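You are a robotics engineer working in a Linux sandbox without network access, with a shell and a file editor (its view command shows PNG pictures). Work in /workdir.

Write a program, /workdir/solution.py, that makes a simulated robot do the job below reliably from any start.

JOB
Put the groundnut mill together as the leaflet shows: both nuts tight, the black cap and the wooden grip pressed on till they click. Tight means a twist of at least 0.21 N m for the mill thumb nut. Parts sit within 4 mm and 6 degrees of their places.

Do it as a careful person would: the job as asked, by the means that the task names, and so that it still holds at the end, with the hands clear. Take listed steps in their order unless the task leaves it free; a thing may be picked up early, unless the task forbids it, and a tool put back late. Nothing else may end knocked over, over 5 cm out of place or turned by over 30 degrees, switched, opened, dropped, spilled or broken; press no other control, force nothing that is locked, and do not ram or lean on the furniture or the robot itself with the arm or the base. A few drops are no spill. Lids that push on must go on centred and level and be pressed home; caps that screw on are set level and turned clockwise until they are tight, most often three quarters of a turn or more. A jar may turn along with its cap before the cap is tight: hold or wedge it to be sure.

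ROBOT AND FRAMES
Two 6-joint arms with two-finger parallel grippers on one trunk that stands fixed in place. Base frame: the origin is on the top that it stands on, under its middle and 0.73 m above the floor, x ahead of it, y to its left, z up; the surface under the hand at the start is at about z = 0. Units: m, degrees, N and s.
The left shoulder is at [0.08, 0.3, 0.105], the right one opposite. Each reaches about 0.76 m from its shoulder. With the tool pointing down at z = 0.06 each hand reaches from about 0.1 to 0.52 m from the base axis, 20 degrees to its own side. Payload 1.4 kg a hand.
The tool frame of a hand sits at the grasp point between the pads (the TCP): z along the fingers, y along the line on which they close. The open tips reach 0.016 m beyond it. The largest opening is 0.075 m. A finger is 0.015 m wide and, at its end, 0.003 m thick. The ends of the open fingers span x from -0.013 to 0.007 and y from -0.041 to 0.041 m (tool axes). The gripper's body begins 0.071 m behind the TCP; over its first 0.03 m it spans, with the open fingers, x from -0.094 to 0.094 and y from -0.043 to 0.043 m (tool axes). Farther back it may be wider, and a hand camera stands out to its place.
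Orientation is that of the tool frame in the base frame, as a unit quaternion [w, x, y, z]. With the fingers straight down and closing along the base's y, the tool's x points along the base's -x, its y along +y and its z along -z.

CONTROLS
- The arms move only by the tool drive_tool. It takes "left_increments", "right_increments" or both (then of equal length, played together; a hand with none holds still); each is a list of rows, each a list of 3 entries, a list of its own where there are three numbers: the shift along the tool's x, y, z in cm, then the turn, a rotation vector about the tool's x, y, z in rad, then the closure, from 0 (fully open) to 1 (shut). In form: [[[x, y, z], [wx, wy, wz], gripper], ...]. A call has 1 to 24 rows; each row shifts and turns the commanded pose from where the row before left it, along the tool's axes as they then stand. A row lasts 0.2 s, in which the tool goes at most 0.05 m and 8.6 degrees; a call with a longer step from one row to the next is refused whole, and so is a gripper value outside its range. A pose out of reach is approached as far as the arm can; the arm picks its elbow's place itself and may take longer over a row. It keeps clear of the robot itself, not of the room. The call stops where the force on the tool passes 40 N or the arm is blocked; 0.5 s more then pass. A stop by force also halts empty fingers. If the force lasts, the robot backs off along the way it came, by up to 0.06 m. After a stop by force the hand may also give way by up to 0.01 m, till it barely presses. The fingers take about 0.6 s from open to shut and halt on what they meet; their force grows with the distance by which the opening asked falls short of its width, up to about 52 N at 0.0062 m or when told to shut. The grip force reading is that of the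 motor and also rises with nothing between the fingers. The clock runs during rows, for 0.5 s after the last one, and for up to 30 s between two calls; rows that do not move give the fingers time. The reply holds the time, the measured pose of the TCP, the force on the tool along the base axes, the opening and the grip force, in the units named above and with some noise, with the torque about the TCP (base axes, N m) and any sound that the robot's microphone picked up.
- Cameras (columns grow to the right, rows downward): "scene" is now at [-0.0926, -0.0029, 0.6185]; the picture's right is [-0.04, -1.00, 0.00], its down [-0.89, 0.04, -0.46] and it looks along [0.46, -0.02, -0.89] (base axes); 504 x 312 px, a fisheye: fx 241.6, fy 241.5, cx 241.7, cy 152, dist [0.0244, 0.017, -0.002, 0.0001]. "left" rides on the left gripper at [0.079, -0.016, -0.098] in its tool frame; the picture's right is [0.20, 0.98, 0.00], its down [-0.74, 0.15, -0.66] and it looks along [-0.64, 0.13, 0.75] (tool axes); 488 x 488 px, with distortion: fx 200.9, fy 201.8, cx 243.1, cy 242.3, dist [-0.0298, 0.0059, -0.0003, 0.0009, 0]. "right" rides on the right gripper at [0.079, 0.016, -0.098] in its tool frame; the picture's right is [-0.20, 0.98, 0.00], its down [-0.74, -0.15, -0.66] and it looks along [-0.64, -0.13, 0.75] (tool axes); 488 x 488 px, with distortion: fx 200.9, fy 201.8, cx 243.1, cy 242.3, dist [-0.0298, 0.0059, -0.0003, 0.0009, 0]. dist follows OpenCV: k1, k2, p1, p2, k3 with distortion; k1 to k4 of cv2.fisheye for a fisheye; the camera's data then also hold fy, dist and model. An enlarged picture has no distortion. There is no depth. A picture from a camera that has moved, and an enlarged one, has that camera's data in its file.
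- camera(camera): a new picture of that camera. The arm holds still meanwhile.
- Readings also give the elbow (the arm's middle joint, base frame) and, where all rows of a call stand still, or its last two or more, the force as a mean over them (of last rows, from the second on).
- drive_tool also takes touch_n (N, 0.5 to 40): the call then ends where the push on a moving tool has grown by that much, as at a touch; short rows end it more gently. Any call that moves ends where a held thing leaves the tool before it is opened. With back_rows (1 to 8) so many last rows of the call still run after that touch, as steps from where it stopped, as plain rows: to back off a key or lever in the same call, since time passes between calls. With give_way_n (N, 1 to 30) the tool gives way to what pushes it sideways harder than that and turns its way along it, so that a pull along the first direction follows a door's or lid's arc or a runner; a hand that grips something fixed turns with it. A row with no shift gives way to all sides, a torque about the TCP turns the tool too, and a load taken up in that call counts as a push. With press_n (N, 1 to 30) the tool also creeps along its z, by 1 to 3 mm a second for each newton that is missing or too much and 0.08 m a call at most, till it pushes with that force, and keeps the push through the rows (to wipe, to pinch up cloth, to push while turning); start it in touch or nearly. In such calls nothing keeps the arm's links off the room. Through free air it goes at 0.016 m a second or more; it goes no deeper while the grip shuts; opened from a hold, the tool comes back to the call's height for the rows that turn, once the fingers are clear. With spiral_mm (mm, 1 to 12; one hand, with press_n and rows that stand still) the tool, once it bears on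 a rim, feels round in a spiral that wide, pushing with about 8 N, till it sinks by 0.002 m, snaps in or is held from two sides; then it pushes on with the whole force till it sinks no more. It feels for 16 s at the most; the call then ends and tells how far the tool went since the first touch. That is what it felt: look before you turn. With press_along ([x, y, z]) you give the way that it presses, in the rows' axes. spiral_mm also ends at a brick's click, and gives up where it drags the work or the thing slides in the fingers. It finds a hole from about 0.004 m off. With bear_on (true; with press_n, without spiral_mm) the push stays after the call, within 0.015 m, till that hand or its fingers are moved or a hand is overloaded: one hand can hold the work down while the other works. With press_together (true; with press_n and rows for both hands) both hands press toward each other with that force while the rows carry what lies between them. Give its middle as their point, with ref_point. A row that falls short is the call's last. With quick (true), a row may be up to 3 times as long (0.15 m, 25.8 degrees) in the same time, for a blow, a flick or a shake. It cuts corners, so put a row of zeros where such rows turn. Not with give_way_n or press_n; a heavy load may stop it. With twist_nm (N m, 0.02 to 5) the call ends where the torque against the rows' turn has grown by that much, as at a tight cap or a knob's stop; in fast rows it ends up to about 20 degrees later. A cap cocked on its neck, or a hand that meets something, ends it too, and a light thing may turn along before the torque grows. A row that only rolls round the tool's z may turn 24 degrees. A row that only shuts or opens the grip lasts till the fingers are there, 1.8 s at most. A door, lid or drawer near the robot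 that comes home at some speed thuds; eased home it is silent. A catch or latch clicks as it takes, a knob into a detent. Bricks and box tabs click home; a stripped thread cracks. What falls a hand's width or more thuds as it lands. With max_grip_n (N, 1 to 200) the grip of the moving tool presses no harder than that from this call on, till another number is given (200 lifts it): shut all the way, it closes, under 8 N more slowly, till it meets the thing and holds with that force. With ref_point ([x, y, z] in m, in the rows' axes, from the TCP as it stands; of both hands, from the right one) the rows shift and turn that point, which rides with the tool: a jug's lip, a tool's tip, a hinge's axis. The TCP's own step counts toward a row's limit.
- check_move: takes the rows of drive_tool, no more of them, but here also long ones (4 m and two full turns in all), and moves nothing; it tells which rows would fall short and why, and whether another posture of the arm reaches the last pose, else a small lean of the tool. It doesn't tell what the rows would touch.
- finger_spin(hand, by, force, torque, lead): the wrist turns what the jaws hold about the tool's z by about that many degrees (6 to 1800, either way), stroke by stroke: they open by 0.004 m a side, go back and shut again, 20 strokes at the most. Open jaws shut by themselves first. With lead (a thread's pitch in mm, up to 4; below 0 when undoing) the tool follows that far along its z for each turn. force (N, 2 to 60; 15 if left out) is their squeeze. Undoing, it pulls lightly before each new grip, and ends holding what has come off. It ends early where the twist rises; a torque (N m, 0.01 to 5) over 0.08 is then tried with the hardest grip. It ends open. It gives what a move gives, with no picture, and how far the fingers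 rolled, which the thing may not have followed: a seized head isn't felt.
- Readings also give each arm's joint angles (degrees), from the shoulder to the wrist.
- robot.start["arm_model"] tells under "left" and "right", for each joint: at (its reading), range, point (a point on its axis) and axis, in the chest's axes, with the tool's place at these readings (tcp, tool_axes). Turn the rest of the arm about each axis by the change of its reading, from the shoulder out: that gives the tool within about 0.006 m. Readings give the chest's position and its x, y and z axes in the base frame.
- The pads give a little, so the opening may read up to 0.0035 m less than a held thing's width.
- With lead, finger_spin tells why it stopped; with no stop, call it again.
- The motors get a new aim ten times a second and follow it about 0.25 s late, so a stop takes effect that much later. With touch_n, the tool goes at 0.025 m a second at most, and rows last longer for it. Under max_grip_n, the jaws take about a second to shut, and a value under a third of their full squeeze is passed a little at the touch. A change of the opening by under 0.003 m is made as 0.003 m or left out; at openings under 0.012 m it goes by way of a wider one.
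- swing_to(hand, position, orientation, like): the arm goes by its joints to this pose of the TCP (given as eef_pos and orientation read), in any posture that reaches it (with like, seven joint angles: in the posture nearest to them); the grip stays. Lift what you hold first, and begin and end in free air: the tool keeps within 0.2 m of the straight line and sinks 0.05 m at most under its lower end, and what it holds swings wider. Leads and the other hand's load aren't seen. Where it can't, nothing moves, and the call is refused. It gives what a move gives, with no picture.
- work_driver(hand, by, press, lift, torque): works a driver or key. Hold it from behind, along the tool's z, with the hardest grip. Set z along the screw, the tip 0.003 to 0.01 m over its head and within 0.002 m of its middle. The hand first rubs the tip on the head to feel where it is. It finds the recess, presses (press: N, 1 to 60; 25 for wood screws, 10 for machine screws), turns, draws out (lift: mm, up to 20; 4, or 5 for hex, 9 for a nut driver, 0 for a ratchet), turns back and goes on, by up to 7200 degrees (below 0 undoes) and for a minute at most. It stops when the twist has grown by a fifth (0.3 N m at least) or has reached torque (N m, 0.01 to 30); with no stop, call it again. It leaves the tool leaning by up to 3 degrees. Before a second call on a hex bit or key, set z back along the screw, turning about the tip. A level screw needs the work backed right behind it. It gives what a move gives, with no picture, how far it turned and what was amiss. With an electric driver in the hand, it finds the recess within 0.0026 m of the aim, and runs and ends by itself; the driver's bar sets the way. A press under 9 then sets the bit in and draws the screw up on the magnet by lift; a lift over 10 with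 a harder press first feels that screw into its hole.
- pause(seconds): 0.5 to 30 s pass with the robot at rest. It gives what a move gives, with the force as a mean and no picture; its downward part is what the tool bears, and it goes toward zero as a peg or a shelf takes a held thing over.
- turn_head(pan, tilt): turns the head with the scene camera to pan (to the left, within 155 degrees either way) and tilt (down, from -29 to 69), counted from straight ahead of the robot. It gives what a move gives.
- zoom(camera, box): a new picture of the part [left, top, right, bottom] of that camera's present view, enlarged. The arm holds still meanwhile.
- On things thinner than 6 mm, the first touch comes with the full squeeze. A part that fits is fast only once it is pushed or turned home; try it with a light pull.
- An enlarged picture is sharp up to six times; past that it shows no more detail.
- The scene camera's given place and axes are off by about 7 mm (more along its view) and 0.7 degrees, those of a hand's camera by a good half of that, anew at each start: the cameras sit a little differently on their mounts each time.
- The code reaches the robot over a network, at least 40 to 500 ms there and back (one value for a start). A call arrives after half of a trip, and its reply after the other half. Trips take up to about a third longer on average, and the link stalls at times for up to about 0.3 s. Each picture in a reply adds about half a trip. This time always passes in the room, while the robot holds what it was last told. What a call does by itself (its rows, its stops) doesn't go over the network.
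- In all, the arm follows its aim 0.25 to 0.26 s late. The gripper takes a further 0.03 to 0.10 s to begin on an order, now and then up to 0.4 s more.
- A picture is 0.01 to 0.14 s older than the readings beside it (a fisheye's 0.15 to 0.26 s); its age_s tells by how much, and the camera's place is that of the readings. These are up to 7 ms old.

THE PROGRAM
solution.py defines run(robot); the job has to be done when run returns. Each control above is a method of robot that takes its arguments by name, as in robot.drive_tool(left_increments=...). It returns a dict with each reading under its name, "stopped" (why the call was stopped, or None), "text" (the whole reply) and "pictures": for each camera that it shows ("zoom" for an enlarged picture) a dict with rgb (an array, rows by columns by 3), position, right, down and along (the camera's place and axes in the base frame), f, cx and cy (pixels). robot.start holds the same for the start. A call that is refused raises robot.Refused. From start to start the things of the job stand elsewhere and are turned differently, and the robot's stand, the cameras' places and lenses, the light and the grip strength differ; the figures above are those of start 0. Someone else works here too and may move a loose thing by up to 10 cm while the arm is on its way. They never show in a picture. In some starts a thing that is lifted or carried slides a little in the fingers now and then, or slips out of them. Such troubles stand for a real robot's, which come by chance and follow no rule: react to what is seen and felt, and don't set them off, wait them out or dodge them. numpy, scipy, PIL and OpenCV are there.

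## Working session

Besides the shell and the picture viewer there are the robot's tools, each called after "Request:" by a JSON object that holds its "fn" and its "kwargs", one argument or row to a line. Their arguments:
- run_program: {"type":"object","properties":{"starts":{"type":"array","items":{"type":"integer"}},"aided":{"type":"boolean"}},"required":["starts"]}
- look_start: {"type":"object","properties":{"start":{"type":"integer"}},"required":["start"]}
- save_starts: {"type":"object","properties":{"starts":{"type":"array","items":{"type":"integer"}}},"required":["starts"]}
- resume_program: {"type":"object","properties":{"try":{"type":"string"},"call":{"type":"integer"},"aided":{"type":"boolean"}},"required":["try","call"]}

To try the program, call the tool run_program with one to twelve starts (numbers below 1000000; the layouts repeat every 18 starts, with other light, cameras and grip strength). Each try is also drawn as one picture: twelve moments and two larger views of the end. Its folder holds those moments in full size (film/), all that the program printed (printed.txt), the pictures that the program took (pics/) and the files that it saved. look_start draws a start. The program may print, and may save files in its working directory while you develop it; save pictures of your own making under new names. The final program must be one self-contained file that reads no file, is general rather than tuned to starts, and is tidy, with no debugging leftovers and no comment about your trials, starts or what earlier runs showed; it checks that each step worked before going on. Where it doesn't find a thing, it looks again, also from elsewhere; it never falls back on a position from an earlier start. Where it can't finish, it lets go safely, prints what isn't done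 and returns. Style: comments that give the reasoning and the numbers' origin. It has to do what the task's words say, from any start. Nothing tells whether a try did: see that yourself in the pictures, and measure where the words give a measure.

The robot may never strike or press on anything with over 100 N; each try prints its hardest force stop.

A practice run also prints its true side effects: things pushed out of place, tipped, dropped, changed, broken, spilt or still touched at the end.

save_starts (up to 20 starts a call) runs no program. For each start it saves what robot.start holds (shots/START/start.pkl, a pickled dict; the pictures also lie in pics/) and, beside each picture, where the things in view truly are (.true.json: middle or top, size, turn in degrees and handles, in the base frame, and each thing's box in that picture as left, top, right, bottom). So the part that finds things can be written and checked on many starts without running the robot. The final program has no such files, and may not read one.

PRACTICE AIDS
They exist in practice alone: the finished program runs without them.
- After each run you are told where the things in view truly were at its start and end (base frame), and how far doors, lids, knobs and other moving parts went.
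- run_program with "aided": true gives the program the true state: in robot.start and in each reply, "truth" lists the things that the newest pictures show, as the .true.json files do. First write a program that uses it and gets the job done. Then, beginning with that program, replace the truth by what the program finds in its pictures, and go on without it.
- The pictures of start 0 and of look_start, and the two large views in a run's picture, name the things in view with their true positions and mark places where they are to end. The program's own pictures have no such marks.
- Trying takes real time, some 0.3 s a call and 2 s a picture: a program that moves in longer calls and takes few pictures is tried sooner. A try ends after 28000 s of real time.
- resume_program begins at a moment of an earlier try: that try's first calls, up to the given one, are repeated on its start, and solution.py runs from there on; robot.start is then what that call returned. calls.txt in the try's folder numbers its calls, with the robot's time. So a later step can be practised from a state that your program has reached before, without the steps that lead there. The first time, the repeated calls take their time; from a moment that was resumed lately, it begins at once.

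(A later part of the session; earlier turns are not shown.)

```bash
cd /workdir/dev; cat p6_arm.py
```

```text
# ----------------------------------------------------------------------------
# Driving an arm accurately in spite of its soft, sticky joints.
# ----------------------------------------------------------------------------
WIDEST = 0.075


class Trouble(Exception):
    """A step did not work out; the message says what was seen or felt."""


class Mistaken(Exception):
    """A part lies otherwise than was thought, which is no fault of the move."""


class Arm:
    """Poses given to and got from an Arm are true ones. Pictures supply what the motors'
    readings lack: the joints' `offsets`, and for the rest a turn (`bias`) and a shift (`drift`)."""

    # A joint follows only once its aim is this far beyond it (measured in small steps).
    PLAY = np.array([0.05, 0.1, 0.1, 0.75, 0.6, 0.7]) * DEG
    SAG = np.array([0.4, 1, 1, 2, 1.2, 1.2]) * DEG  # in free air no joint trails its aim by more
    STIFFNESS = np.array([200, 240, 190, 11, 11, 10])  # N m a radian, measured while pressing

    def __init__(self, robot, side, sounds):
        self.robot, self.side, self.sounds = robot, side, sounds
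        self.linkage = Linkage(robot.start["arm_model"][side], np.array(robot.start["chest position"]))
        self.offsets, self.bias, self.drift, self.sightings = np.zeros(6), np.eye(4), np.zeros(3), []
        self.read(robot.start)
        self.aim, self.gap = self.q.copy(), WIDEST
        self.lean = np.zeros(6)  # how much of its play each joint has taken up, -1 to 1
        self.lens = View(robot.start["pictures"][side])
        self.given_mount = inverse(self.linkage.tool(self.q)) @ self.lens.eye
        self.mount = self.given_mount
        self.at_mill = None  # the tool's true pose and the joints when the mill was last seen

    def read(self, reply):
        w, x, y, z = reply[self.side + "_orientation"]
        self.q = self.linkage.joints(pose(reply[self.side + "_eef_pos"], Rotation.from_quat([x, y, z, w]).as_matrix()))
        self.opening = reply[self.side + "_opening"]
        self.listen(reply)

    def listen(self, reply):
        heard = reply["text"].partition("heard:")[2].partition("\n")[0]
        self.sounds += heard.replace(",", " ").split()

    @property
    def tool(self):
        return self.tools(self.q)

    def tools(self, q):
        T = self.linkage.tool(q + self.offsets) @ self.bias
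        T[..., :3, 3] += self.drift
        return T

    def joints(self, T):
        T = np.array(T)
        T[..., :3, 3] -= self.drift
        return self.linkage.joints(T @ inverse(self.bias)) - self.offsets

    def is_at(self, T, q=None):
        """Takes note that the tool truly is at T, with the joints as they are or at q."""
        reading = self.linkage.tool((self.q if q is None else q) + self.offsets)
        self.bias, self.drift = pose(axes=reading[:3, :3].T @ T[:3, :3]), T[:3, 3] - reading[:3, 3]

    def learn(self, shift, angle):
        """Keeps the tool's present pose as a sighting, good to a shift and an angle, and fits
        the joints' offsets to all sightings. That carries what was seen over to other postures."""
        T = self.tool
        self.sightings = [s for s in self.sightings if np.abs(s[0] - self.q).max() > 6 * DEG]
        self.sightings.append((self.q, T, np.repeat([shift, angle], 3)))
        q, seen, errors = (np.array(column) for column in zip(*self.sightings))
        # Big joints are found up to a degree off, the wrist's up to 6; the arm's foot some millimetres.
        likely = np.r_[np.array([0.7, 0.7, 0.7, 3, 3, 4]) * DEG, [6 * MM] * 3]

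        def misses(x):
            tools = self.linkage.tool(q + x[:6])
            turns = Rotation.from_matrix(seen[:, :3, :3] @ tools[:, :3, :3].transpose(0, 2, 1)).as_rotvec()
            return np.r_[(np.c_[(seen - tools)[:, :3, 3] - x[6:], turns] / errors).ravel(), x / likely]
        self.offsets = least_squares(misses, np.r_[self.offsets, 0, 0, 0], x_scale=likely, loss="soft_l1").x[:6]
        self.is_at(T)

    def hand(self):
        """The hand as an entry of a scene: it hides things from its camera."""
        return hand_solids(self.opening), self.tool

    def look(self, points):
        """An enlarged picture of the given points from the hand's camera."""
        self.lens.eye = self.tool @ self.mount
        reply = self.robot.zoom(camera=self.side, box=self.lens.box_around(points))
        view = View(reply["pictures"]["zoom"])
        self.listen(reply)
        # The wrist creeps on after a move; the picture tells where it has got to.
        self.q = self.linkage.joints(view.eye @ inverse(self.given_mount))
        view.eye = self.tool @ self.mount
        return view

    def find_mount(self):
        """Places the camera on the hand by the two open fingertips, which must
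        show dark against a plain ground. Their corners lie at `tips`."""
        tips = np.array([[6.5, side * (self.opening / MM / 2 + 1.3), 15.5] for side in (-1, 1)]) * MM
        view = self.look(carry(self.tool, np.vstack([tips + [0, side * 0.022, 0] for side in (-1, 1)])))
        view.eye = self.given_mount
        grey = view.rgb.mean(2)
        dark = np.argwhere(grey < 0.55 * np.median(grey))[:, ::-1]
        seen = []
        for pixel in view.project(tips):
            near = dark[np.linalg.norm(dark - pixel, axis=1) < 0.1 * view.focal[0]]
            if len(near) < 50:
                raise Trouble(f"the {self.side} fingertips do not show")
            seen.append(near[near[:, 1] < near[:, 1].min() + 4].mean(0))
        offset = least_squares(lambda by: (view.project(tips + by * MM) - seen).ravel(), np.zeros(3)).x
        self.mount = shifted(self.given_mount, -offset * MM)

    def send(self, aims, gap=None, **how):
        """Plays joint aims as rows of drive_tool. A change of the fingers' gap comes
        first, in a row of its own. Returns why it stopped, or None."""
        gap = self.gap if gap is None else float(np.clip(gap, 0, WIDEST))
        rows, last = [], self.aim
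        for aim in [self.aim] * (gap != self.gap) + list(aims):
            whole = inverse(self.linkage.tool(last)) @ self.linkage.tool(aim)
            # A row may go 50 mm and 8.6 degrees at most.
            count = int(max(length(whole[:3, 3]) / 0.044, length(turn_of(whole)) / (7.5 * DEG))) + 1
            between = np.linspace(last, aim, count + 1)
            for a, b in zip(between, between[1:]):
                step = inverse(self.linkage.tool(a)) @ self.linkage.tool(b)
                rows.append((b, [(step[:3, 3] * 100).tolist(), turn_of(step).tolist(), 1 - gap / WIDEST]))
            last = aim
        for first in range(0, len(rows), 24):
            some, sag = rows[first:first + 24], self.aim - self.q
            reply = self.robot.drive_tool(**{self.side + "_increments": [row for _, row in some]}, **how)
            self.read(reply)
            self.gap = gap
            for aim, _ in some:
                self.lean = np.clip(self.lean + (aim - self.aim) / self.PLAY / 2, -1, 1)
                self.aim = aim
            if reply["stopped"] or "commanded pose is now the measured" in reply["text"]:
                self.aim, self.lean = self.q.copy(), np.zeros(6)
                return (reply["stopped"] or "it fell short").partition(";")[0]
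            if "out of reach" in reply["text"]:
                self.aim = self.q + sag
                return "it was out of reach"
        return None

    @property
    def sag(self):
        """How far the joints' load holds them back from their aims."""
        return self.aim - self.q - self.lean * self.PLAY

    def follow(self, path, gap=None, sag=None, **how):
        """Takes the joints along a path, aiming ahead of each by its sag and its play."""
        sag = self.sag if sag is None else sag
        aims, lean = [], self.lean
        for before, q in zip([self.q, *path], path):
            # The play is crossed gradually, or the readings' scatter would make it hunt.
            lean = np.clip(lean + (q - before) / (0.3 * DEG), -1, 1)
            aims.append(q + sag + lean * self.PLAY)
        stopped = self.send(aims + aims[-1:], gap, **how)
        if not stopped:
            self.lean = lean
        return stopped

    def through(self, poses, **how):
        path = self.joints(poses)
        if np.min(self.linkage.slack(path)) < -1 * DEG:
            raise Trouble("a move would leave the arm's reach")
        return self.follow(path, **how)

    def line(self, goal, speed=0.05, **how):
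        """Moves the tool straight to a pose, at `speed` in m/s."""
        start = self.tool
        far = max(length(goal[:3, 3] - start[:3, 3]), 0.15 * length(turn_of(inverse(start) @ goal)))
        count = int(far / (0.2 * speed)) + 1
        return self.through([blend(start, goal, (n + 1) / count) for n in range(count)], **how)

    def withdraw(self, by):
        """Shifts the tool straight by a vector, as far as the arm reaches."""
        path = self.joints([shifted(self.tool, share * by) for share in np.linspace(0, 1, int(length(by) / 0.01) + 2)[1:]])
        path = path[:np.argmin(np.r_[self.linkage.slack(path), -1] > 0)]
        return self.follow(path) if len(path) else None

    def slopes(self, point):
        """How a point of the tool (tool axes) moves with each joint, 3 x 6."""
        return np.array([carry(T, point) - carry(self.tool, point) for T in self.tools(self.q + np.eye(6) * 1e-4)]).T / 1e-4

    def nudge(self, point, by, rows=1, force=0.0, **how):
        """Shifts a point of the tool by the three big joints alone. They have hardly any play, so
        this is the exact way to go a few millimetres. `force` (N) is added to the point's downward
        push: each joint is aimed ahead by as much as its share will bend it, or the soft wrist
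        would turn the push aside."""
        slopes = self.slopes(point)
        step = np.r_[np.linalg.solve(slopes[:, :3], by), 0, 0, 0] - force * slopes[2] / self.STIFFNESS
        aims = [np.clip(self.aim + step * min(n / rows, 1), self.linkage.low, self.linkage.high) for n in range(1, rows + 2)]
        return self.send(aims, **how)

    def settle(self, goal, point=(0, 0, 0), within=0.9 * MM):
        """Brings the tool to a pose, above all its `point` (tool axes)."""
        for attempt in range(4):
            if np.abs(self.aim - self.q)[3:5].max() > 4.5 * DEG:  # some 5 N bend the wrist so; more would shove the mill
                self.send([self.q + np.clip(self.aim - self.q, -self.SAG, self.SAG)])
                raise Trouble(f"the {self.side} hand has caught on something")
            miss = carry(goal, point) - carry(self.tool, point)
            if attempt < 2 and (length(turn_of(inverse(goal) @ self.tool)) > 0.9 * DEG or length(miss) > 5 * MM):
                stopped = self.line(goal)
            elif length(miss) > within:
                stopped = self.nudge(point, miss * (1 if length(miss) > 2 * MM else 0.7))
            else:
                return
            if stopped:
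                raise Trouble(f"the {self.side} hand was stopped: {stopped}")

    def set_gap(self, gap, **how):
        return self.send([], gap, **how)
```

```bash
cd /workdir/dev; ./lg 051_start85 150 445 '  drive|get_bearings|see_hold|   sag|second_eye|OBS|PEG|see_lean' | head -170
```

```text
[153] learn left [ 8.27 0.02 -0.06 2.61 2.24 -1.15] [-15.59 -40.15 -0.41] [-0.34 -0.33 -0.11]
[159] learn left [ 8.3 0.01 -0.05 2.6 2.25 -1.12] [-16.27 -40.57 -0.18] [-0.49 -0.26 -0.1 ]
[163] learn left [ 8.28 0.01 -0.05 2.6 2.26 -1.12] [-16.52 -40.59 -0.16] [-0.48 -0.22 -0.1 ]
[169] learn left [ 8.31 0.01 -0.05 2.59 2.24 -1.11] [-16.58 -40.44 -0.22] [-0.53 -0.25 -0.13]
[172] learn left [ 8.3 0.01 -0.05 2.6 2.22 -1.13] [-15.72 -39.78 -0.35] [-0.36 -0.32 -0.14]
[175] learn left [ 8.28 -0.03 -0.11 2.59 2.13 -1.14] [-14.34 -40.15 -0.49] [ 0.37 -0.08 0.08]
[176] LOWERED True -12.2
[180] travel left q [-25. 94. 66. 84. -7. 10.] t 4.4
[181] learn left [ 8.28 -0.01 -0.1 2.59 2.16 -1.17] [-15.19 -42.93 -0.16] [ 0.59 -0.3 -0.34]
[181] RISE spindle -0.1 sup 0.56 TRUE [404, 120, 124] yaw -131 tilt 0
[181] #### saved 2 cpu 84
[181] === TAKE lower burr right merit 1.31 at [117.22 75.55 7.52] head 90 tilt 12 -> head 70 tilt 12 pt [0. 0. 9.] twist 0 skew 0 [230. 20.]
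[182] travel left q [ -1. 130. 74. 41. 1. 1.] t 3.7
[184] travel right q [82. 66. 77. 71. -2. 3.] t 5.2
[185] sight lower burr sup 0.59 d [22.58 -7.07 1.78] r [0.2 3.68 0.01]
[185] learn right [-0.38 -0.02 -0.24 -4.06 5.18 -8.51] [-18.08 4.31 -0.42] [ 3.2 0.2 -0.76]
[185] reconsider lower burr sup 0.60 d [-0.03 -0.03 0.04] r [0.08 0.4 0.01]
[187] sight lower burr sup 0.53 d [ 0.27 -2.91 0.54] r [1.15 0.88 0.02]
[187] sight lower burr sup 0.53 d [ 0.26 -2.98 0.41] r [4.05 0.9 0.07]
[187] sight lower burr sup 0.53 d [ 0.28 -2.85 0.65] r [-1.74 0.86 0.01]
[187] learn right [-0.38 -0. -0.25 -4.02 5.18 -8.52] [-18.87 8.01 -1.19] [ 4.07 1.34 -0.91]
[189] sight lower burr sup 0.51 d [-1.45 0.84 0.43] r [0.27 0.1 0. ]
[189] sight lower burr sup 0.50 d [-1.45 0.78 0.5 ] r [3.19 0.11 0.03]
[189] sight lower burr sup 0.51 d [-1.44 0.9 0.36] r [-2.65 0.09 -0.01]
[189] learn right [-0.38 0.01 -0.27 -3.99 5.18 -8.52] [-17.46 7.25 -1.72] [ 4.17 1.6 -0.93]
[194] travel right q [58. 70. 83. 70. 2. -2.] t 2.2
[199] === TAKE lower burr left merit 0.98 at [230. 20. 7.5] head -50 tilt 28 -> head -20 tilt 28 pt [0. 0. 9.] twist 0 skew 0 SEAT
[201] travel right q [ 0. 131. 75. 41. -2. -1.] t 4.4
[204] travel left q [-60. 98. 116. 42. -3. -2.] t 4.8
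[205] sight lower burr sup 0.70 d [ 26.37 -28.08 1.9 ] r [-0.46 0.06 0. ]
[205] learn left [ 8.05 -0.01 -0.05 2.54 2.31 -1.31] [-40.91 -14.73 -1.62] [ 0.32 0.01 -0.25]
[207] sight lower burr sup 0.60 d [-2.45 -1.31 0.98] r [-0.03 -0.28 0.05]
[207] learn left [ 7.79 -0.03 -0. 2.48 2.48 -1.46] [-37.43 -12.78 -2.35] [ 0.55 0.22 -0.41]
[209] sight lower burr sup 0.63 d [-0.19 0.21 -0.58] r [-0.16 0.2 0.04]
[209] learn left [ 7.79 -0.03 0.01 2.47 2.49 -1.47] [-37.26 -13.03 -1.71] [ 0.33 0.22 -0.29]
[216] travel left q [-27. 76. 46. 90. -1. 2.] t 9.1
[217] learn left [ 8.14 0.01 0.04 2.47 2.14 -1.33] [-14.28 -39.65 -0.09] [ 0.53 -0.05 -0.51]
[221] learn left [ 8.13 -0.06 0.02 2.43 2.13 -1.31] [-14.52 -40.71 -0.66] [ 0.62 0.15 -0.37]
[225] learn left [ 8.09 -0.07 0.02 2.43 2.15 -1.32] [-14.6 -41.21 -0.58] [ 0.64 0.14 -0.23]
[229] learn left [ 8.1 -0.02 0.02 2.47 2.15 -1.32] [-14.57 -40.56 -0.22] [ 0.63 0.06 -0.31]
[232] learn left [ 8.06 0.03 0.07 2.45 2.2 -1.37] [-14.16 -40.38 0.59] [ 0.48 -0.15 -0.43]
[235] learn left [ 8.09 -0.06 0.02 2.44 2.16 -1.33] [-14.55 -40.69 -0.59] [ 0.56 0.11 -0.3 ]
[241] learn left [ 8.08 -0.03 0.02 2.45 2.18 -1.34] [-14.68 -40.91 -0.29] [ 0.54 0.03 -0.33]
[247] learn left [ 8.11 -0.04 0.03 2.45 2.15 -1.33] [-14.42 -40.33 -0.39] [ 0.56 0.09 -0.37]
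[250] learn left [ 8.04 0.03 0.08 2.44 2.22 -1.37] [-14.13 -40.49 0.76] [ 0.46 -0.14 -0.33]
[253] learn left [ 8.11 -0.07 0.02 2.43 2.15 -1.33] [-14.47 -40.56 -0.84] [ 0.55 0.14 -0.34]
[257] learn left [ 8.09 -0.02 0.02 2.46 2.17 -1.34] [-14.75 -40.84 -0.29] [ 0.55 0.03 -0.35]
[263] learn left [ 8.07 -0.03 0.03 2.46 2.18 -1.33] [-14.69 -40.96 -0.21] [ 0.58 0.04 -0.25]
[266] learn left [ 8.1 -0.02 0.04 2.44 2.15 -1.32] [-14.55 -41.22 -0.08] [ 0.62 0. -0.28]
[269] learn left [ 8.25 -0.04 0.04 2.43 1.97 -1.24] [-13.88 -41.15 -0.64] [ 0.37 0.12 -0.16]
[269] LOWERED True 1.3
[272] travel left q [-25. 94. 66. 83. -6. 9.] t 1.1
[273] learn left [ 8.26 -0.05 0.04 2.44 1.95 -1.22] [-15.54 -43.06 0.23] [ 0.48 -0.18 -0.13]
[273] RISE lower burr -0.8 sup 0.40 TRUE [406, 119, 70] yaw 39 tilt 0
[273] #### saved 3 cpu 106
[273] === TAKE upper burr left merit 0.98 at [ 355.72 -118.31 10.5 ] head -50 tilt 28 -> head -20 tilt 28 pt [0. 0. 9.] twist 0 skew 0 SEAT
[274] travel left q [-58. 58. 64. 53. -1. 1.] t 4.5
[275] sight upper burr sup 0.58 d [36.83 -3.69 3.51] r [-0.23 0.05 -0.02]
[275] learn left [ 8.05 -0.12 0. 2.39 2.09 -1.37] [-51.43 -38.37 -2.91] [ 0.35 -0.03 -0.08]
[275] reconsider upper burr sup 0.58 d [-0.01 0.01 0.01] r [-0.02 -0.01 -0.02]
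[275] reconsider upper burr sup 0.12 d [-1.14 0. 0.02] r [ 0.01 0.01 -1.37]
[275] reconsider upper burr sup 0.38 d [-2.15 1.52 -4.26] r [ 0.3 0.49 -0.11]
[278] sight upper burr sup 0.58 d [-0.84 -1.22 -0.4 ] r [-0.29 -0.06 -0.02]
[278] learn left [ 7.81 -0.2 -0.03 2.35 2.24 -1.53] [-49.41 -35.96 -2.07] [ 0.26 0.22 -0.06]
[280] sight upper burr sup 0.60 d [-1.09 -1.05 -0.02] r [ 0.11 -0.07 -0.02]
[280] learn left [ 7.81 -0.2 -0.02 2.34 2.24 -1.53] [-48.32 -34.9 -2. ] [ 0.37 0.19 -0.12]
[289] travel left q [-27. 76. 46. 89. -2. 2.] t 12.2
[290] learn left [ 7.97 -0.21 -0.04 2.35 2.06 -1.45] [-15.37 -39.78 -0.31] [ 0.48 0.11 -0.26]
[294] learn left [ 7.96 -0.24 -0.07 2.36 2.08 -1.48] [-15.11 -38.93 -0.35] [ 0.31 0.1 -0.39]
[300] learn left [ 7.97 -0.22 -0.08 2.39 2.09 -1.48] [-15.14 -37.95 -0.16] [ 0.23 0.06 -0.5 ]
[305] learn left [ 7.98 -0.21 -0.05 2.37 2.08 -1.48] [-14.69 -37.76 0.21] [ 0.2 0.04 -0.57]
[308] learn left [ 8.01 -0.2 -0.03 2.36 2.06 -1.46] [-14.41 -37.85 0.65] [ 0.29 -0.02 -0.57]
[311] learn left [ 8.04 -0.18 -0.03 2.37 2.04 -1.46] [-14.54 -39.16 0.11] [ 0.38 0.12 -0.31]
[311] LOWERED True -1.3
[314] travel left q [-25. 94. 65. 84. -7. 10.] t 1.2
[315] learn left [ 8.05 -0.18 -0.03 2.38 2.03 -1.45] [-15.97 -41.86 0.37] [ 0.47 -0.2 -0.11]
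[315] RISE upper burr 0.1 sup 0.52 TRUE [406, 119, 88] yaw -140 tilt 0
[315] #### saved 4 cpu 119
[315] === TAKE worm left merit 0.66 at [206.29 104.38 17. ] head 40 tilt 28 -> head -10 tilt 28 pt [ 0. 0. 22.] twist 0 skew 0 SEAT
[317] travel left q [-62. 99. 108. 80. 26. -93.] t 5.4
[318] sight worm sup 0.76 d [ 12.91 -33.09 3.1 ] r [ 0.08 -0.57 -0. ]
[318] learn left [ 7.95 -0.17 0.01 2.35 2.07 -1.52] [-28.07 -8.48 -2.56] [0.14 0.33 0.02]
[320] sight worm sup 0.71 d [-1.46 -1.05 -0.56] r [-0.1 -0.48 -0. ]
[320] learn left [ 7.84 -0.17 0.05 2.3 2.13 -1.6 ] [-26.01 -7.26 -1.85] [-0.25 0.69 0.18]
[322] sight worm sup 0.78 d [-0.72 0.68 -0.42] r [-0.28 -0.67 -0.05]
[322] learn left [ 7.74 -0.18 0.11 2.24 2.17 -1.67] [-24.89 -7.81 -1.2 ] [-0.87 1.07 0.47]
[328] TROUBLE the left arm was stopped on its way: stopped in row 8 (left hand): the held thing left the tool 
[331] travel left q [ -0. 130. 75. 40. 0. 0.] t 2.8
[337] SURVEY [393.41 132.13] [('holder', [488, -39]), ('hopper', [290, 363]), ('crank', [565, 189]), ('bridge', [278, 171]), ('nut', [404, -42]), ('nut', [168, -81]), ('g
[337] TRUTH [('paste bowl', [405, 121, 47], 0), ('mill spindle', [407, 117, 124], 3), ('lower burr', [405, 119, 70], 0), ('upper burr', [406, 119, 88], 0), ('feed worm', 
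[337] === TAKE worm left merit 0.05 at [239.7 146. 12.1] head -105 tilt 22 -> head -0 tilt 20 pt [ 0. 0. 22.] twist 0 skew 0 [277. 20.]
[339] travel left q [-25. 96. 68. 85. -7. 10.] t 11.1
[340] learn left [ 7.35 -0.15 -0.03 2.4 2.39 -1.9 ] [-20.62 -27.09 0.78] [ 5.38 -0.32 7.93]
[342] travel left q [-38. 113. 122. 57. -17. 66.] t 4.4
[343] sight worm sup 0.27 d [-2.17 2.31 -4.2 ] r [ 0.04 -0.01 -0.1 ]
[343] sight worm sup 0.26 d [-1.89 4.39 -2.02] r [-0.12 0.03 -1.05]
[343] sight worm sup 0.27 d [-3.51 2.51 -3.41] r [ 0.3 -0.1 -4.39]
[343] sight worm sup 0.65 d [-8.63 -8.7 -1.17] r [ 1.12 -0.44 3.18]
[343] learn left [ 7.1 -0.15 -0.04 2.4 2.54 -2.08] [-10.96 -16.81 1.5 ] [ 5.46 -1.55 7.58]
[343] reconsider worm sup 0.22 d [-3.18 5.1 -0.08] r [ 0.39 0.02 -0.02]
[343] reconsider worm sup 0.72 d [-0.03 0.22 0.05] r [ 0.51 -0.2 -0.17]
[346] sight worm sup 0.64 d [ 2.37 -1.48 0.51] r [ 0.49 -0.18 0.86]
[346] learn left [ 7.09 -0.15 -0.02 2.39 2.55 -2.09] [-13.12 -15.02 0.94] [ 5.45 -2.07 7.48]
[349] sight worm sup 0.35 d [ 1.85 4.57 -0.44] r [ 0.07 -0.02 6.39]
[349] sight worm sup 0.41 d [ 1.92 4.02 -1.57] r [-0.02 0. 6.28]
[349] sight worm sup 0.40 d [-0.28 3.93 -1.09] r [ 0.1 -0.04 -0.73]
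[349] sight worm sup 0.47 d [-0.66 3.01 -2.85] r [-0.09 0.04 5.74]
[349] sight worm sup 0.35 d [1.68 5.95 0.7 ] r [ 0.14 -0.03 -2.34]
[349] learn left [ 6.81 -0.14 -0. 2.38 2.71 -2.29] [-11.6 -17.76 -2.65] [ 5.41 -2.06 7.46]
[358] travel left q [-66. 81. 95. 63. 23. -63.] t 10.4
[364] === TAKE worm left merit 0.49 at [260. 20. 11.96] head 180 tilt 32 -> head -20 tilt 58 pt [ 0. 0. 22.] twist 0 skew 0 SEAT
[366] travel left q [-78. 92. 118. 44. 26. 109.] t 6.1
[367] sight worm sup 0.50 d [-3.48 3.9 -3.79] r [ 0.01 -0.1 3.37]
[367] sight worm sup 0.70 d [-3.38 4.01 -2.94] r [-0.01 0.13 3.31]
[367] learn left [ 6.69 -0.13 0.03 2.37 2.79 -2.37] [-12.97 -28.72 4.23] [ 5.65 -3.28 7.71]
[370] sight worm sup 0.33 d [ 0.46 -1.99 -0.51] r [ 0. -0.02 0.61]
[370] sight worm sup 0.45 d [ 0.73 -1.33 -1.02] r [0. 0. 1.89]
[370] sight worm sup 0.38 d [ 0.22 -3.43 -0.32] r [ 0. -0.04 0.34]
[370] sight worm sup 0.20 d [ 1.16 -1.12 0.17] r [-0. -0.04 3.74]
[370] sight worm sup 0.33 d [ 0.22 -0.33 -0.88] r [-0. 0.02 -2.79]
[370] learn left [ 6.6 -0.11 0.09 2.36 2.85 -2.43] [-11.38 -27.16 5.78] [ 5.87 -6.32 7.54]
[371] TROUBLE the fingertips do not find the table 
[372] === TAKE worm right merit 0.21 at [260. 20. 11.96] head -175 tilt 32 -> head 10 tilt 58 pt [ 0. 0. 22.] twist 0 skew 0 SEAT
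[374] travel left q [ 4. 131. 76. 41. -4. -2.] t 4.6
[375] travel right q [49. 63. 29. 95. 4. 8.] t 2.4
[376] learn right [ 1.05 0.13 -0.27 -4.01 1.41 -3.19] [-22.32 5.79 0.49] [ 2.67 -0.47 3.77]
[378] travel right q [ 74. 77. 101. 60. -33. -113.] t 6.8
[379] sight worm sup 0.53 d [-29.96 16.51 -1.92] r [-0.01 0.84 -4.89]
[379] sight worm sup 0.39 d [-29.27 16.23 1.17] r [-0. 0.69 -5.22]
[379] sight worm sup 0.62 d [-30.05 16.62 -3.71] r [-0. 0.14 -4.88]
[379] learn right [ 0.67 0.12 -0.13 -4.25 0.23 -1.45] [-0.12 -7.71 1.39] [3.2 1.53 1.76]
[382] sight worm sup 0.53 d [ 0.41 -1.55 -0.36] r [-0. -0.01 -1.31]
[382] sight worm sup 0.58 d [ 0.71 -1.92 0.05] r [-0. 0.07 -0.33]
[382] learn right [ 0.65 0.12 -0.02 -4.38 -0.04 -1.03] [-1.18 -5.57 1.56] [3.26 1.24 1.32]
[385] sight worm sup 0.39 d [ 0.47 -1.07 -5.26] r [ 0. -0.05 1.11]
[385] sight worm sup 0.53 d [ 0.53 -2.23 -5.31] r [-0. -0. 0.65]
[385] sight worm sup 0.40 d [ 0.48 -2.18 -5.66] r [ 0. -0.06 1.01]
[385] sight worm sup 0.25 d [ 1.8 1.08 -0.81] r [0. 0.01 1.34]
[385] sight worm sup 0.28 d [ 4.05 0.09 -0.95] r [-0. 0.01 -1.36]
[385] learn right [ 0.58 0.11 -0.04 -4.36 0.21 -1.37] [-1.16 -3.51 0.95] [ 3.29 -1.51 1.51]
[394] travel right q [ 56. 54. 26. 73. -28. 24.] t 16.0
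[395] learn right [ 2.34 0.26 -0.06 -4.02 -1.37 0.65] [-19.24 2.69 -1.63] [ 0.82 0.03 -0.18]
[400] learn right [ 2.12 0.16 -0. -4.01 -1.58 0.59] [-19.53 3.03 -1.33] [ 0.76 0.04 -0.17]
[406] learn right [ 2.35 0.17 -0.01 -3.97 -1.72 0.71] [-19.74 3.57 -1.59] [ 0.76 -0.07 -0.33]
[412] learn right [ 2.34 0.2 -0.01 -3.99 -1.67 0.73] [-19.57 2.68 -1.19] [ 0.54 -0.05 -0.16]
[415] learn right [ 2.4 0.21 -0.02 -3.98 -1.68 0.72] [-19.24 2.55 -0.86] [ 0.5 -0.11 -0.24]
[418] learn right [ 2.38 0.16 0.09 -4.1 -1.51 0.47] [-18.35 0.99 0.87] [-0.13 0.23 -0.31]
[420] learn right [ 2.12 0.15 0.12 -4.18 -1.38 0.36] [-17.79 0.26 0.31] [-0.11 0.21 -0.21]
[422] learn right [ 2.01 0.13 0.13 -4.2 -1.42 0.37] [-18.25 0.71 0.14] [ 0.08 0.18 -0.2 ]
[422] LOWERED True -1.7
[425] travel right q [47. 72. 41. 93. 4. -4.] t 1.8
[426] learn right [ 1.12 0.21 0.2 -4.27 -0.98 0.06] [-27.97 9.95 2.14] [ 0.18 -0.16 0.52]
[426] RISE worm -0.1 sup 0.49 TRUE [407, 119, 115] yaw -95 tilt 0
[426] #### saved 5 cpu 158
[426] === TAKE hopper left merit 0.90 at [290.45 363.28 26.24] head 42 tilt 33 -> head -78 tilt 32 pt [-10.08 47.44 40. ] twist 0 skew 0 SEAT
[427] travel right q [ -1. 130. 76. 40. -1. 2.] t 3.9
[429] travel left q [-15. 83. 92. 77. 33. -49.] t 4.1
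[430] sight hopper sup 0.77 d [-23.53 -5.33 1.01] r [-1.06 0.04 -0.71]
[430] learn left [ 6.3 -0.14 0.03 2.38 3.01 -2.66] [ 3.57 -18.94 -0.98] [ 4.64 -0.91 7.94]
[434] sight hopper sup 0.76 d [-1.65 -2.45 -0.24] r [ 0.06 -0.18 0. ]
[434] learn left [ 5.94 -0.17 -0.04 2.4 3.21 -2.94] [ 4.71 -15.16 -1.12] [ 4.56 -0.48 8. ]
[436] sight hopper sup 0.74 d [-0.94 0.57 0.67] r [ 0.18 -0.08 0.13]
[436] learn left [ 5.57 -0.21 -0.12 2.44 3.39 -3.23] [ 4.94 -14.36 -2.06] [ 4.58 -0.04 8. ]
[439] TROUBLE the hopper has slipped out of the fingers 
[441] travel left q [ 2. 130. 74. 41. 0. -1.] t 3.5
```

```bash
cd /workdir/dev; cat p8_table.py
```

```text
# ----------------------------------------------------------------------------
# What is where, and the moves that every step shares.
# ----------------------------------------------------------------------------
class Seat:
    """A part's place in the stand's frame (mm). On its way down the part passes `gates`:
    heights at which it meets a peg, each with the points of the part that must be on
    target there. It is let go `drop` above its place."""

    def __init__(self, name, height, gates, x=0, yaw=0, drop=2):
        self.name, self.height, self.release = name, height * MM, (height + drop) * MM
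        self.gates = [(z * MM, np.array(mouths) * MM) for z, mouths in gates]
        self.top = self.gates[0][0] if name != "hopper" else TIP * MM  # above this it is clear of the mill
        self.place = upright((x * MM, 0, height * MM), yaw * DEG)


BOSS, STUD, TIP = 62, 178, 217  # the heights of the boss, the studs and the seated spindle
BORE = [(0, 0, 0)]
# In the leaflet's order. The stand's x points to the left; the leaflet has the crank to the right.
# The hand does not fit down between the posts, so burrs and worm slide the last of their way.
SEATS = [Seat("bowl", 30, [(BOSS, BORE)]),
         Seat("spindle", 30, [(BOSS, BORE)]),
         Seat("lower burr", 62, [(TIP, BORE)], drop=70),
         Seat("upper burr", 77, [(TIP, BORE)], drop=55),
         Seat("worm", 98, [(TIP, BORE)], drop=34),
         Seat("hopper", 94, [(STUD - 26, [(-POST, 0, 26), (POST, 0, 26)])]),
         Seat("bridge", 146, [(TIP, BORE), (STUD, [(-POST, 0, 0), (POST, 0, 0)])]),
         Seat("nut", 160, [(STUD, BORE)], x=POST, drop=8),
         Seat("nut", 160, [(STUD, BORE)], x=-POST, drop=8),
         Seat("collar", 160, [(TIP, BORE)]),
         Seat("crank", 190, [(TIP, BORE)], yaw=180),
         Seat("cap", 204.5, [(TIP, BORE)]),
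         Seat("grip", 204.5, [(231, BORE)], x=-PIN)]
SPINDLE, CRANK, CAP, GRIP = 1, 10, 11, 12
DROOPING = SEATS[CRANK].place @ pose((0, 0, 0.9 * MM), spins(1, 2.6 * DEG))  # the crank in its play, under the cap

PARK = np.array([0, 130, 75, 40, 0, 0]) * DEG  # folded up and back, out of the head's view
BENCH = np.array([0.04, -0.45]), np.array([0.68, 0.62])  # all of the table that the arms reach
STAND_SKIN = skin_of(STAND, 4 * MM)


def tucking(arm):
    """The way from the parking pose to one in which the arm has turned its shoulder to the
    back. That makes room for the other hand at its foot. It turns inwards, standing tall, but with the
    wrist 0.1 m off the shoulder's axis: any nearer, and that joint's friction reads as a great force."""
    back = -170 * np.sign(arm.linkage.base[1])
    return [PARK] + list(np.array([[0, 100, 44, -50, 0, 0], [back, 100, 44, -50, 0, 0], [back, 92, 30, -35, 0, 0]]) * DEG)


def is_tucked(arm):
    return abs(arm.q[0]) > 150 * DEG


def is_parked(arm):
    return is_tucked(arm) or np.abs(arm.q - PARK).max() < 4 * DEG


def at_foot(arm, part):
    return length((part.middle - arm.linkage.base)[:2]) < 0.15


class Part:
    def __init__(self, name, T):
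        self.name, self.kind, self.T = name, KINDS[name], T
        self.reach = None  # how well a hand will get at it when its turn comes, once that is known
        self.staged = 0  # how often it has been set down on the table
        self.fall = 0.0  # how far above its seat it left the fingers
        self.doubted = False  # whether a hand's camera has tried the other ways in which it might lie

    @property
    def middle(self):
        return carry(self.T, self.kind.middle)

    @property
    def toppled(self):
        return abs(self.T[2, 2] - rests_of(self.name)[0][2, 2]) > 0.2

    @property
    def is_low(self):
        """Whether it is a small part that has fallen over."""
        return self.toppled and self.T[2, 2] < 0.9 and self.name != "hopper"

    def is_like(self, other):
        """Whether both are of a kind and lie in the same way on the same spot."""
        return (self.kind is other.kind and length(self.middle - other.middle) < 0.012
                and angle_between(self.T[:3, 2], other.T[:3, 2]) < 20 * DEG)


class Hold:
    """A part in a hand. T is the part's pose in tool axes as last seen, `gripped` that
    which it had when the fingers closed or when it had last clearly slid."""

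    def __init__(self, arm, part, grasp, T):
        self.arm, self.part, self.grasp, self.T, self.gripped = arm, part, grasp, T, T
        self.threaded = False  # whether it is on its peg

    @property
    def pose(self):
        return self.arm.tool @ self.T

    @property
    def empty(self):
        """The pads give, so a held part reads about 1.5 mm narrower than it is."""
        return abs(self.arm.opening + 1.5 * MM - self.grasp.width) > 4.5 * MM

    def as_on_table(self):
        """The grasp that it will have once it rests on the table."""
        swung = length(turn_of(self.T @ self.grasp.tool)) > 15 * DEG
        return self.grasp.as_held(inverse(self.grasp.tool) if swung else self.T)

    def tool_for(self, goal):
        return goal @ inverse(self.T)

    def point(self, of_part=(0, 0, 0)):
        return carry(self.T, of_part)


def on_table(name, T):
    """The pose T, raised or lowered until the part just touches the table."""
    return shifted(T, -carry(T, KINDS[name].skin)[:, 2].min() * UP)


def settled(name, T):
    """The pose into which a part tips when it is let go at T."""
    tip = min((np.arccos(rest[2, 2]) - angle_between(T[:3, 2], UP) for rest in rests_of(name)), key=abs)
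    return on_table(name, turned_about(T, tip * unit(np.cross(UP, T[:3, 2])), carry(T, KINDS[name].middle)))


@functools.cache
def rests_of(name):
    """The poses in which a part may rest on the table, the usual one first. They are tilts,
    and for the hopper, which rolls on its cone until an ear touches, spins too."""
    tilts = {"spindle": (0, 90), "upper burr": (0, 90, 180), "worm": (0, 90), "collar": (0, 90), "cap": (0, 90, 180),
             "nut": (0, 90, 45, 180), "grip": (86.7, 0)}.get(name, (0,))
    turns = [spins(1, tilt * DEG) for tilt in tilts]
    if name == "hopper":
        turns += [spins(0, 49.2 * DEG) @ spins(2, spin * DEG) for spin in (0, -10, 10, -20, 20, -30, 30)]
    return [on_table(name, pose(axes=R)) for R in turns]


class Table:
    def __init__(self, robot):
        self.robot, self.sounds = robot, []
        self.arms = [Arm(robot, "left", self.sounds), Arm(robot, "right", self.sounds)]
        self.stand = self.head = self.left_edge = self.hold = None
        self.loose, self.fitted, self.clutter = [], [], np.zeros((0, 3))
        self.lost = []  # parts as they were thought to be when they turned out not to be there
        self.fixtures = None  # the clutter as it was at first
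        self.daring = 0.0  # added to every merit while nothing can be planned with the usual margins
        self.blind = 0  # how many times running a hand's camera has not made out the stand

    def parts(self, but=()):
        """The parts at rest."""
        return [p for p in self.fitted + self.loose if p not in but and not (self.hold and p is self.hold.part)]

    def scene(self, *but):
        """Everything at rest with a known shape and place."""
        return [(STAND, self.stand)] + [(p.kind.solids, p.T) for p in self.parts(but)]

    def load(self):
        """The held part as a scene."""
        return [(self.hold.part.kind.solids, self.hold.pose)] if self.hold else []

    def named(self, name):
        return [p for p in self.loose if p.name == name]

    def other(self, arm):
        return self.arms[arm is self.arms[0]]

    def space(self, arm, but=(), more=()):
        """What is in an arm's way, less some parts (the first being the one it is to take) and with some more."""
        other = self.other(arm)
        rest = tucking(other)[-1] if is_tucked(other) or but and at_foot(other, but[0]) else PARK
        # The wall is 85 mm beyond the table's edge. A rail stands out 60 mm from it, 0.3 m up.
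        rail = [(x, self.left_edge + 0.018, z) for x in np.arange(-0.4, 0.7, 0.01) for z in (0.28, 0.3, 0.32)]
        return Space(np.vstack([carry(self.stand, STAND_SKIN), self.clutter, rail]
                               + [carry(p.T, p.kind.skin) for p in self.parts(but) + list(more)]),
                     self.left_edge + 0.08, robot_rods(other.linkage, rest), self.daring)

    # ---- looking with the head

    def head_zoom(self, box):
        reply = self.robot.zoom(camera="scene", box=box)
        self.arms[0].listen(reply)
        return reply["pictures"]["zoom"]

    def second_eye(self, arm):
        """The head's view of the mill and the held part, set right by the stand. It tells
        what a hand's camera shows worst: how far things are along its line of sight."""
        points = [carry(self.stand, hull_of(STAND[2:])), carry(self.stand, [[0, 0, 0.26]])]
        view = View(self.head_zoom(self.head.box_around(np.vstack(points))), self.head.eye)
        T, support = locate(view, STAND, self.stand, self.scene()[1:] + self.load() + [arm.hand()],
                            (1.5 * MM, 0.1 * DEG), 6 * MM)
        if support > 0.35:
            view.eye = self.stand @ inverse(T) @ view.eye
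        return view

    def head_view(self):
        """The head's view of the whole table."""
        pixels = self.head.project(grid(*BENCH, 0.1))
        low = np.maximum(pixels.min(0), 0)
        high = np.minimum(pixels.max(0) + 10, [self.head.width, self.head.height])
        side = 134  # enlarged nearly four times, a pixel is under a millimetre
        lefts, tops = (np.linspace(a, b - side, int(np.ceil((b - a - 8) / (side - 8)))).astype(int).tolist()
                       for a, b in zip(low, high))
        return View(stitched([self.head_zoom([x, y, x + side, y + side]) for x in lefts for y in tops]), self.head.eye)

    def find_stand(self, view):
        """Finds the stand, and corrects the head camera so that it stands level on z = 0."""
        if self.stand is None:
            starts = [(T, 0.015) for _, T in search(view, Colours(view), KINDS["plate"], np.eye(4), *BENCH, [])[:3]]
        else:  # where it was, and else as far round about as someone may have moved it
            starts = [(shifted(self.stand, by), 0.04) for by in sorted(grid([-0.07] * 2, [0.07] * 2, 0.07), key=length)]
        solids = STAND + [Placed(p.kind.solids, inverse(self.stand) @ p.T) for p in self.fitted]
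        fits = [(None, 0.0)]
        for rough, reach in starts:
            slid = sorted((slide_to_edges(view, solids, turned_about(rough, UP * a * DEG, rough[:3, 3]), [], reach)
                           for a in range(-12, 13, 2)), key=lambda start: -start[1])
            fits += [fit([view], solids, T, [], (reach, [0.7 * DEG, 0.7 * DEG, 10 * DEG]), rough) for T, _ in slid[:3]]
            T, support = max(fits, key=lambda f: f[1])
            if support > 0.42:
                break
        if len(fits) == 1 or support < 0.35:
            raise Trouble("the stand does not show")
        level = upright([*T[:2, 3], 0], np.pi / 2 + wrap(yaw_of(T) - np.pi / 2, np.pi))
        if self.stand is None:
            view.eye = self.head.eye = upright(level[:3, 3], yaw_of(T)) @ inverse(T) @ view.eye
        elif np.abs(carry(level, hull_of(STAND)) - carry(self.stand, hull_of(STAND))).max() < 8 * MM:
            return
        for part in self.fitted:
            part.T = level @ inverse(self.stand) @ part.T
        self.stand = level
        for arm in self.arms:
            arm.at_mill = None

    def survey(self):
        """Parks the arms and finds the parts still to be fitted, and all else that is in the way."""
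        for arm in self.arms:
            self.park(arm)
        view = self.head_view()
        self.find_stand(view)
        colours = Colours(view)
        self.forget(*[p for p in self.parts(self.fitted) if self.has_gone(view, colours, p)])
        self.identify(view, colours, *BENCH)
        self.map_clutter(view, colours)
        if self.fixtures is None:
            self.fixtures = cKDTree(self.clutter)

    def forget(self, *parts):
        self.loose, self.lost = [p for p in self.loose if p not in parts], self.lost + list(parts)

    def has_gone(self, view, colours, part):
        """Whether bare table shows where the part was. The slim spindle goes with its holder."""
        if part.name == "spindle" and part.T[2, 2] > 0.9:
            return all(self.has_gone(view, colours, holder) for holder in self.named("holder"))
        pixels = view.project(carry(part.T, part.kind.core))
        return view.pick(colours.table & ~colours.blank, pixels, False).mean() > 0.3

    def missing(self, name):
        wanted = 1 if name == "holder" else sum(seat.name == name for seat in SEATS[len(self.fitted):])
        return wanted - len(self.named(name))

    def identify(self, view, colours, low, high, hidden=()):
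        """Looks for the missing parts between two corners on the table. Large and brightly
        coloured things come first: they then explain their share of the picture."""
        for name in ("holder", "bowl", "hopper", "crank", "bridge", "nut", "grip", "upper burr",
                     "lower burr", "collar", "worm", "cap", "spindle"):
            count, found = self.missing(name), []
            # Nothing lies toppled before the work begins. The standing spindle goes with its holder.
            for rest in rests_of(name)[name == "spindle":1 if self.fixtures is None else None] * (count > 0):
                found += [(score, Part(name, T)) for score, T in
                          search(view, colours, KINDS[name], rest, low, high, self.scene() + list(hidden), count)]
            for holder in self.named("holder") * (name == "spindle" and count > 0):
                part = Part(name, shifted(holder.T, 6 * MM * UP))
                support = fit([view], part.kind.solids, part.T, self.scene() + list(hidden), (2 * MM, 1 * DEG))[1]
                found.append((1.2 if self.fixtures is None else 0.6 + 1.5 * support, part))
            for score, part in sorted(((score - self.doubt(part), part) for score, part in found), key=lambda f: -f[0]):
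                if score > 0.9 and self.missing(name) > 0 and all(length(p.middle - part.middle) > 0.015 for p in self.loose):
                    self.loose.append(part)

    def doubt(self, part):
        """What speaks against a find: that it was looked for there in vain, or that it
        is toppled, above all where something else has stood from the first."""
        doubt = 0.25 * sum(part.is_like(other) for other in self.lost)
        if part.toppled:
            doubt += 0.1 if self.fixtures.query(part.middle)[0] > 0.008 else 0.6
        return doubt

    def map_clutter(self, view, colours):
        """Whatever is neither table nor a known thing is taken to be as big as it could
        be: a column on each spot, as high as the picture stays covered above it."""
        links = [([Lathe([(0, -70), (70, -35), (70, 35), (0, 70)])], pose(centre)) for arm in self.arms
                 for centre in np.vstack([arm_balls(arm.linkage, arm.q)[:5], arm.linkage.base])]
        plates = [([box(-55, 55, -125, 125, 0, 20)], pose(arm.linkage.base * [1, 1, 0])) for arm in self.arms]
        known = silhouette(view, self.scene() + links + plates, 5) | colours.blank
        spots = grid(BENCH[0] - [0, 0.1], BENCH[1] + 0.08, 0.008)
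        on_table = view.pick(colours.table & ~colours.blank, view.project(spots), False)
        # The table ends at the first wide gap in its green; the rail beyond it mirrors some, too.
        rows, counts = np.unique(spots[on_table & (spots[:, 0] > 0.2) & (spots[:, 1] > 0), 1], return_counts=True)
        rows = rows[counts > 4]
        self.left_edge = float(rows[np.argmax(np.r_[np.diff(rows), 1] > 0.04)])
        strange = cv2.morphologyEx((~colours.table & ~known).astype(np.uint8), cv2.MORPH_OPEN, np.ones((3, 3))) > 0
        spots = spots[spots[:, 1] < self.left_edge - 0.012]
        # Well behind the stand there are only the leaflets, which lean back by 25 degrees or so.
        lean = np.where(spots[:, 0] > self.stand[0, 3] + 0.16, np.tan(18 * DEG), 0)
        columns = spots[:, None] + np.arange(0, 0.28, 0.008)[:, None] * (UP + lean[:, None, None] * [1, 0, 0])
        pixels = view.project(columns)
        covered = view.pick(strange, pixels, False)
        standing = np.cumprod(covered | ~view.inside(pixels) | view.pick(known, pixels, True), 1) > 0
        standing &= np.cumsum(covered[:, ::-1] | ~view.inside(pixels)[:, ::-1], 1)[:, ::-1] > 0
        self.clutter = columns[standing & covered[:, :1]]

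    # ---- moving

    def load_points(self, arm):
        return self.hold.point(skin_of(self.hold.part.kind.solids, 0.012)) if self.hold and self.hold.arm is arm else None

    def travel(self, arm, goal, gap=None):
        """Takes the arm through free air to a tool pose or to joint angles. Empty
        fingers get the given `gap`: if it is narrower before, and else afterwards."""
        goal = arm.joints(goal) if np.ndim(goal) == 2 else goal
        if arm.linkage.slack(goal) < 0:
            raise Trouble(f"a pose is out of the {arm.side} arm's reach")
        if is_tucked(arm):
            self.sweep(arm, tucking(arm)[::-1])
        load, nodes = self.load_points(arm), [arm.q, goal]
        gap = arm.gap if gap is None or load is not None else gap
        if self.stand is not None:
            nodes = self.space(arm).route(arm, goal, min(arm.opening, gap or WIDEST), load)
        self.sweep(arm, nodes, min(gap, arm.gap))
        arm.set_gap(gap)

    def sweep(self, arm, nodes, gap=None):
        """Takes the joints from node to node, easing in and out of each leg."""
        path = []
        for a, b in zip(nodes, nodes[1:]):
            step = inverse(arm.tools(a)) @ arm.tools(b)
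            count = int(max(length(step[:3, 3]) / 0.028, np.abs(b - a).max() / (5 * DEG))) + 3
            path += [a + (b - a) * (1 - np.cos(np.pi * (n + 1) / count)) / 2 for n in range(count)]
        stopped = arm.follow(path, gap)
        if stopped:
            raise Trouble(f"the {arm.side} arm was stopped on its way: {stopped}")
        arm.aim = arm.q + np.clip(arm.aim - arm.q, -arm.SAG, arm.SAG)

    def park(self, arm, tucked=False):
        if not is_parked(arm):
            self.travel(arm, PARK)
        if tucked and not is_tucked(arm):
            self.sweep(arm, tucking(arm))

    def vantage(self, arm, room):
        """Goes to a place, `room` clear of things, from which the hand's camera sees the whole mill."""
        heading = np.arctan2(*(self.stand[:2, 3] - arm.linkage.base[:2])[::-1])
        back = np.array([np.cos(heading), np.sin(heading), 0])
        views = np.array([pose(self.stand[:3, 3] - d * back + z * UP, hand_axes(heading, t * DEG))
                          for d in (0.07, 0.11, 0.15, 0.2, 0.25, 0.31) for z, t in ((0.26, 32), (0.22, 25), (0.17, 18))])
        q = arm.joints(views)
        gap = max(arm.gap, 0.04)  # it looks between the fingers, too
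        free = np.minimum(self.space(arm).clearance(arm, np.nan_to_num(q), gap, self.load_points(arm)), room)
        self.travel(arm, views[np.argmax(np.where(arm.linkage.slack(q) > 4 * DEG, free, -1))], gap)

    def bring_out(self, arm, part=None):
        """Only one arm is out at a time. Its first move is to get its bearings."""
        self.park(self.other(arm), part and at_foot(self.other(arm), part))
        if arm.at_mill is None:
            self.vantage(arm, 0.04)
            self.get_bearings(arm)
        arm.is_at(*arm.at_mill)

    def centre_frame(self):
        """The head camera's given place is some 10 mm off, and so is all that it has seen. What both
        arms find when they get their bearings is that error; it matters close to the robot itself."""
        for arm in self.arms:
            with contextlib.suppress(Trouble):
                self.bring_out(arm)
        sighted = [arm for arm in self.arms if arm.at_mill]
        by = pose(-sum(arm.drift / len(sighted) for arm in sighted) * np.array([1, 1, 0]))
        self.stand, self.head.eye, self.clutter = by @ self.stand, by @ self.head.eye, carry(by, self.clutter)
        self.fixtures, self.left_edge = cKDTree(self.clutter), self.left_edge + by[1, 3]
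        for part in self.loose:
            part.T = by @ part.T
        for arm in sighted:
            arm.sightings = [(q, by @ T, errors) for q, T, errors in arm.sightings]
            arm.at_mill = by @ arm.at_mill[0], arm.at_mill[1]
            arm.is_at(*arm.at_mill)

    def stand_in_view(self, arm, tool):
        """The share of the stand that lies within the 100 degrees of the hand's camera."""
        return np.mean(unit(carry(inverse(tool @ arm.mount) @ self.stand, STAND_SKIN))[:, 2] > np.cos(50 * DEG))

    def get_bearings(self, arm, also=()):
        """Corrects the arm's readings by how its camera sees the stand and the parts that sit firmly on it.
        A true fit has a support of 0.5 to 0.7, a false one about 0.3. Returns the picture, which shows `also` too."""
        # From a level hand, or one over the crank, little but the top of the mill shows.
        top = arm.tool[2, 2] > -0.6 or self.stand_in_view(arm, arm.tool) < 0.12
        firm = [p for p in self.parts(self.loose)
                if p.name in ("bowl", "hopper", "bridge") + ("nut", "collar", "crank", "cap", "grip") * bool(top)]
        mill = STAND + [Placed(p.kind.solids, inverse(self.stand) @ p.T) for p in firm]
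        rest = [(p.kind.solids, p.T) for p in self.parts(firm)]
        guess, found = (arm.tool, arm.q), []
        for roll in (None, 0, -5, 5)[arm.at_mill is None:]:
            arm.is_at(*guess)
            view = arm.look(np.vstack([carry(self.stand, hull_of(mill) * (1.1 if roll is None else 1.5))]
                                      + [carry(T, hull_of(solids)) for solids, T in self.load() + list(also)]))
            for attempt in range(5):
                others, before = rest + [arm.hand()] + self.load(), arm.tool
                if roll is not None and not attempt:
                    start = turned_about(self.stand, view.eye[:3, 2] * roll * DEG, self.stand[:3, 3] + 0.08 * UP)
                    T, support = locate(view, mill, start, others, (0.025, 5 * DEG), 0.036, wide=True)
                else:
                    T, support = locate(view, mill, self.stand, others, (6 * MM, 1.5 * DEG), 0.012,
                                        carry(inverse(self.stand), before[:3, 3]))
                arm.is_at(self.stand @ inverse(T) @ before)
                view.eye = arm.tool @ arm.mount
                if length((arm.tool - before)[:3, 3]) < 3 * MM:
                    break
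            support *= min(len(visible_edges(view, mill, self.stand, others)[0]) / 100, 1)  # few edges fit anywhere
            found.append((support, arm.tool, view))
            if support > 0.52:
                break
        support, tool, view = max(found, key=lambda f: f[0])
        self.blind = self.blind + 1 if support < 0.42 else 0
        if self.blind:
            arm.is_at(*guess)
            arm.at_mill = None
            raise Trouble(f"the {arm.side} hand's camera does not make out the stand")
        arm.is_at(tool)
        arm.learn(2 * MM, 0.5 * DEG)
        arm.at_mill = arm.tool, arm.q
        return view

    def look_around(self, name):
        """Searches for a part with the hands' cameras: first where the head cannot see,
        and near where it was last. Each look takes in a patch beyond the fingertips."""
        spots = grid(BENCH[0], (BENCH[1][0], self.left_edge), 0.025) + 0.01 * UP
        spots = spots[cKDTree(carry(self.stand, STAND_SKIN)).query(spots)[0] > 0.012]

        def in_sight(eye, points):
            return first_hit(self.scene(), eye, unit(points - eye)) > np.linalg.norm(points - eye, axis=1)
        last = [p.middle for p in self.lost if p.name == name][-1:] or [self.stand[:3, 3]]
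        odds = np.exp(-np.linalg.norm((spots - last[0])[:, :2], axis=1) / 0.12)
        odds[in_sight(self.head.eye[:3, 3], spots)] *= 0.2
        looks = []
        for arm in self.arms:
            tools = spread_out(arm, (0.17, 0.24, 0.31, 0.38, 0.45), ((0.08, 0), (0.13, 5), (0.19, 15)), (-50, 0, 50))
            # Each search draws other places to look from.
            tools = tools[(arm.linkage.slack(arm.joints(tools)) > 5 * DEG) & (np.random.random(len(tools)) < 0.6)]
            for tool in tools[self.space(arm).clearance(arm, arm.joints(tools), WIDEST) > 0.02]:
                eye = carry(tool, arm.mount[:3, 3])
                seen = np.flatnonzero((unit(spots - eye) @ tool[:3, :3] @ unit([-0.6, 0, 0.8]) > np.cos(24 * DEG))
                                      & (np.linalg.norm(spots - eye, axis=1) < 0.42))
                looks.append((arm, tool, seen[in_sight(eye, spots[seen])]))
        for _ in range(12):
            arm, tool, seen = max(looks, key=lambda look: odds[look[2]].sum())
            odds[seen] *= 0.15
            self.bring_out(arm)
            self.travel(arm, tool, WIDEST)
            view = arm.look(around(spots[seen], 0.02))
            self.identify(view, Colours(view), spots[seen].min(0) - 0.02, spots[seen].max(0) + 0.02, [arm.hand()])
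            if self.named(name):
                return
        raise Trouble(f"the {name} does not show")
```

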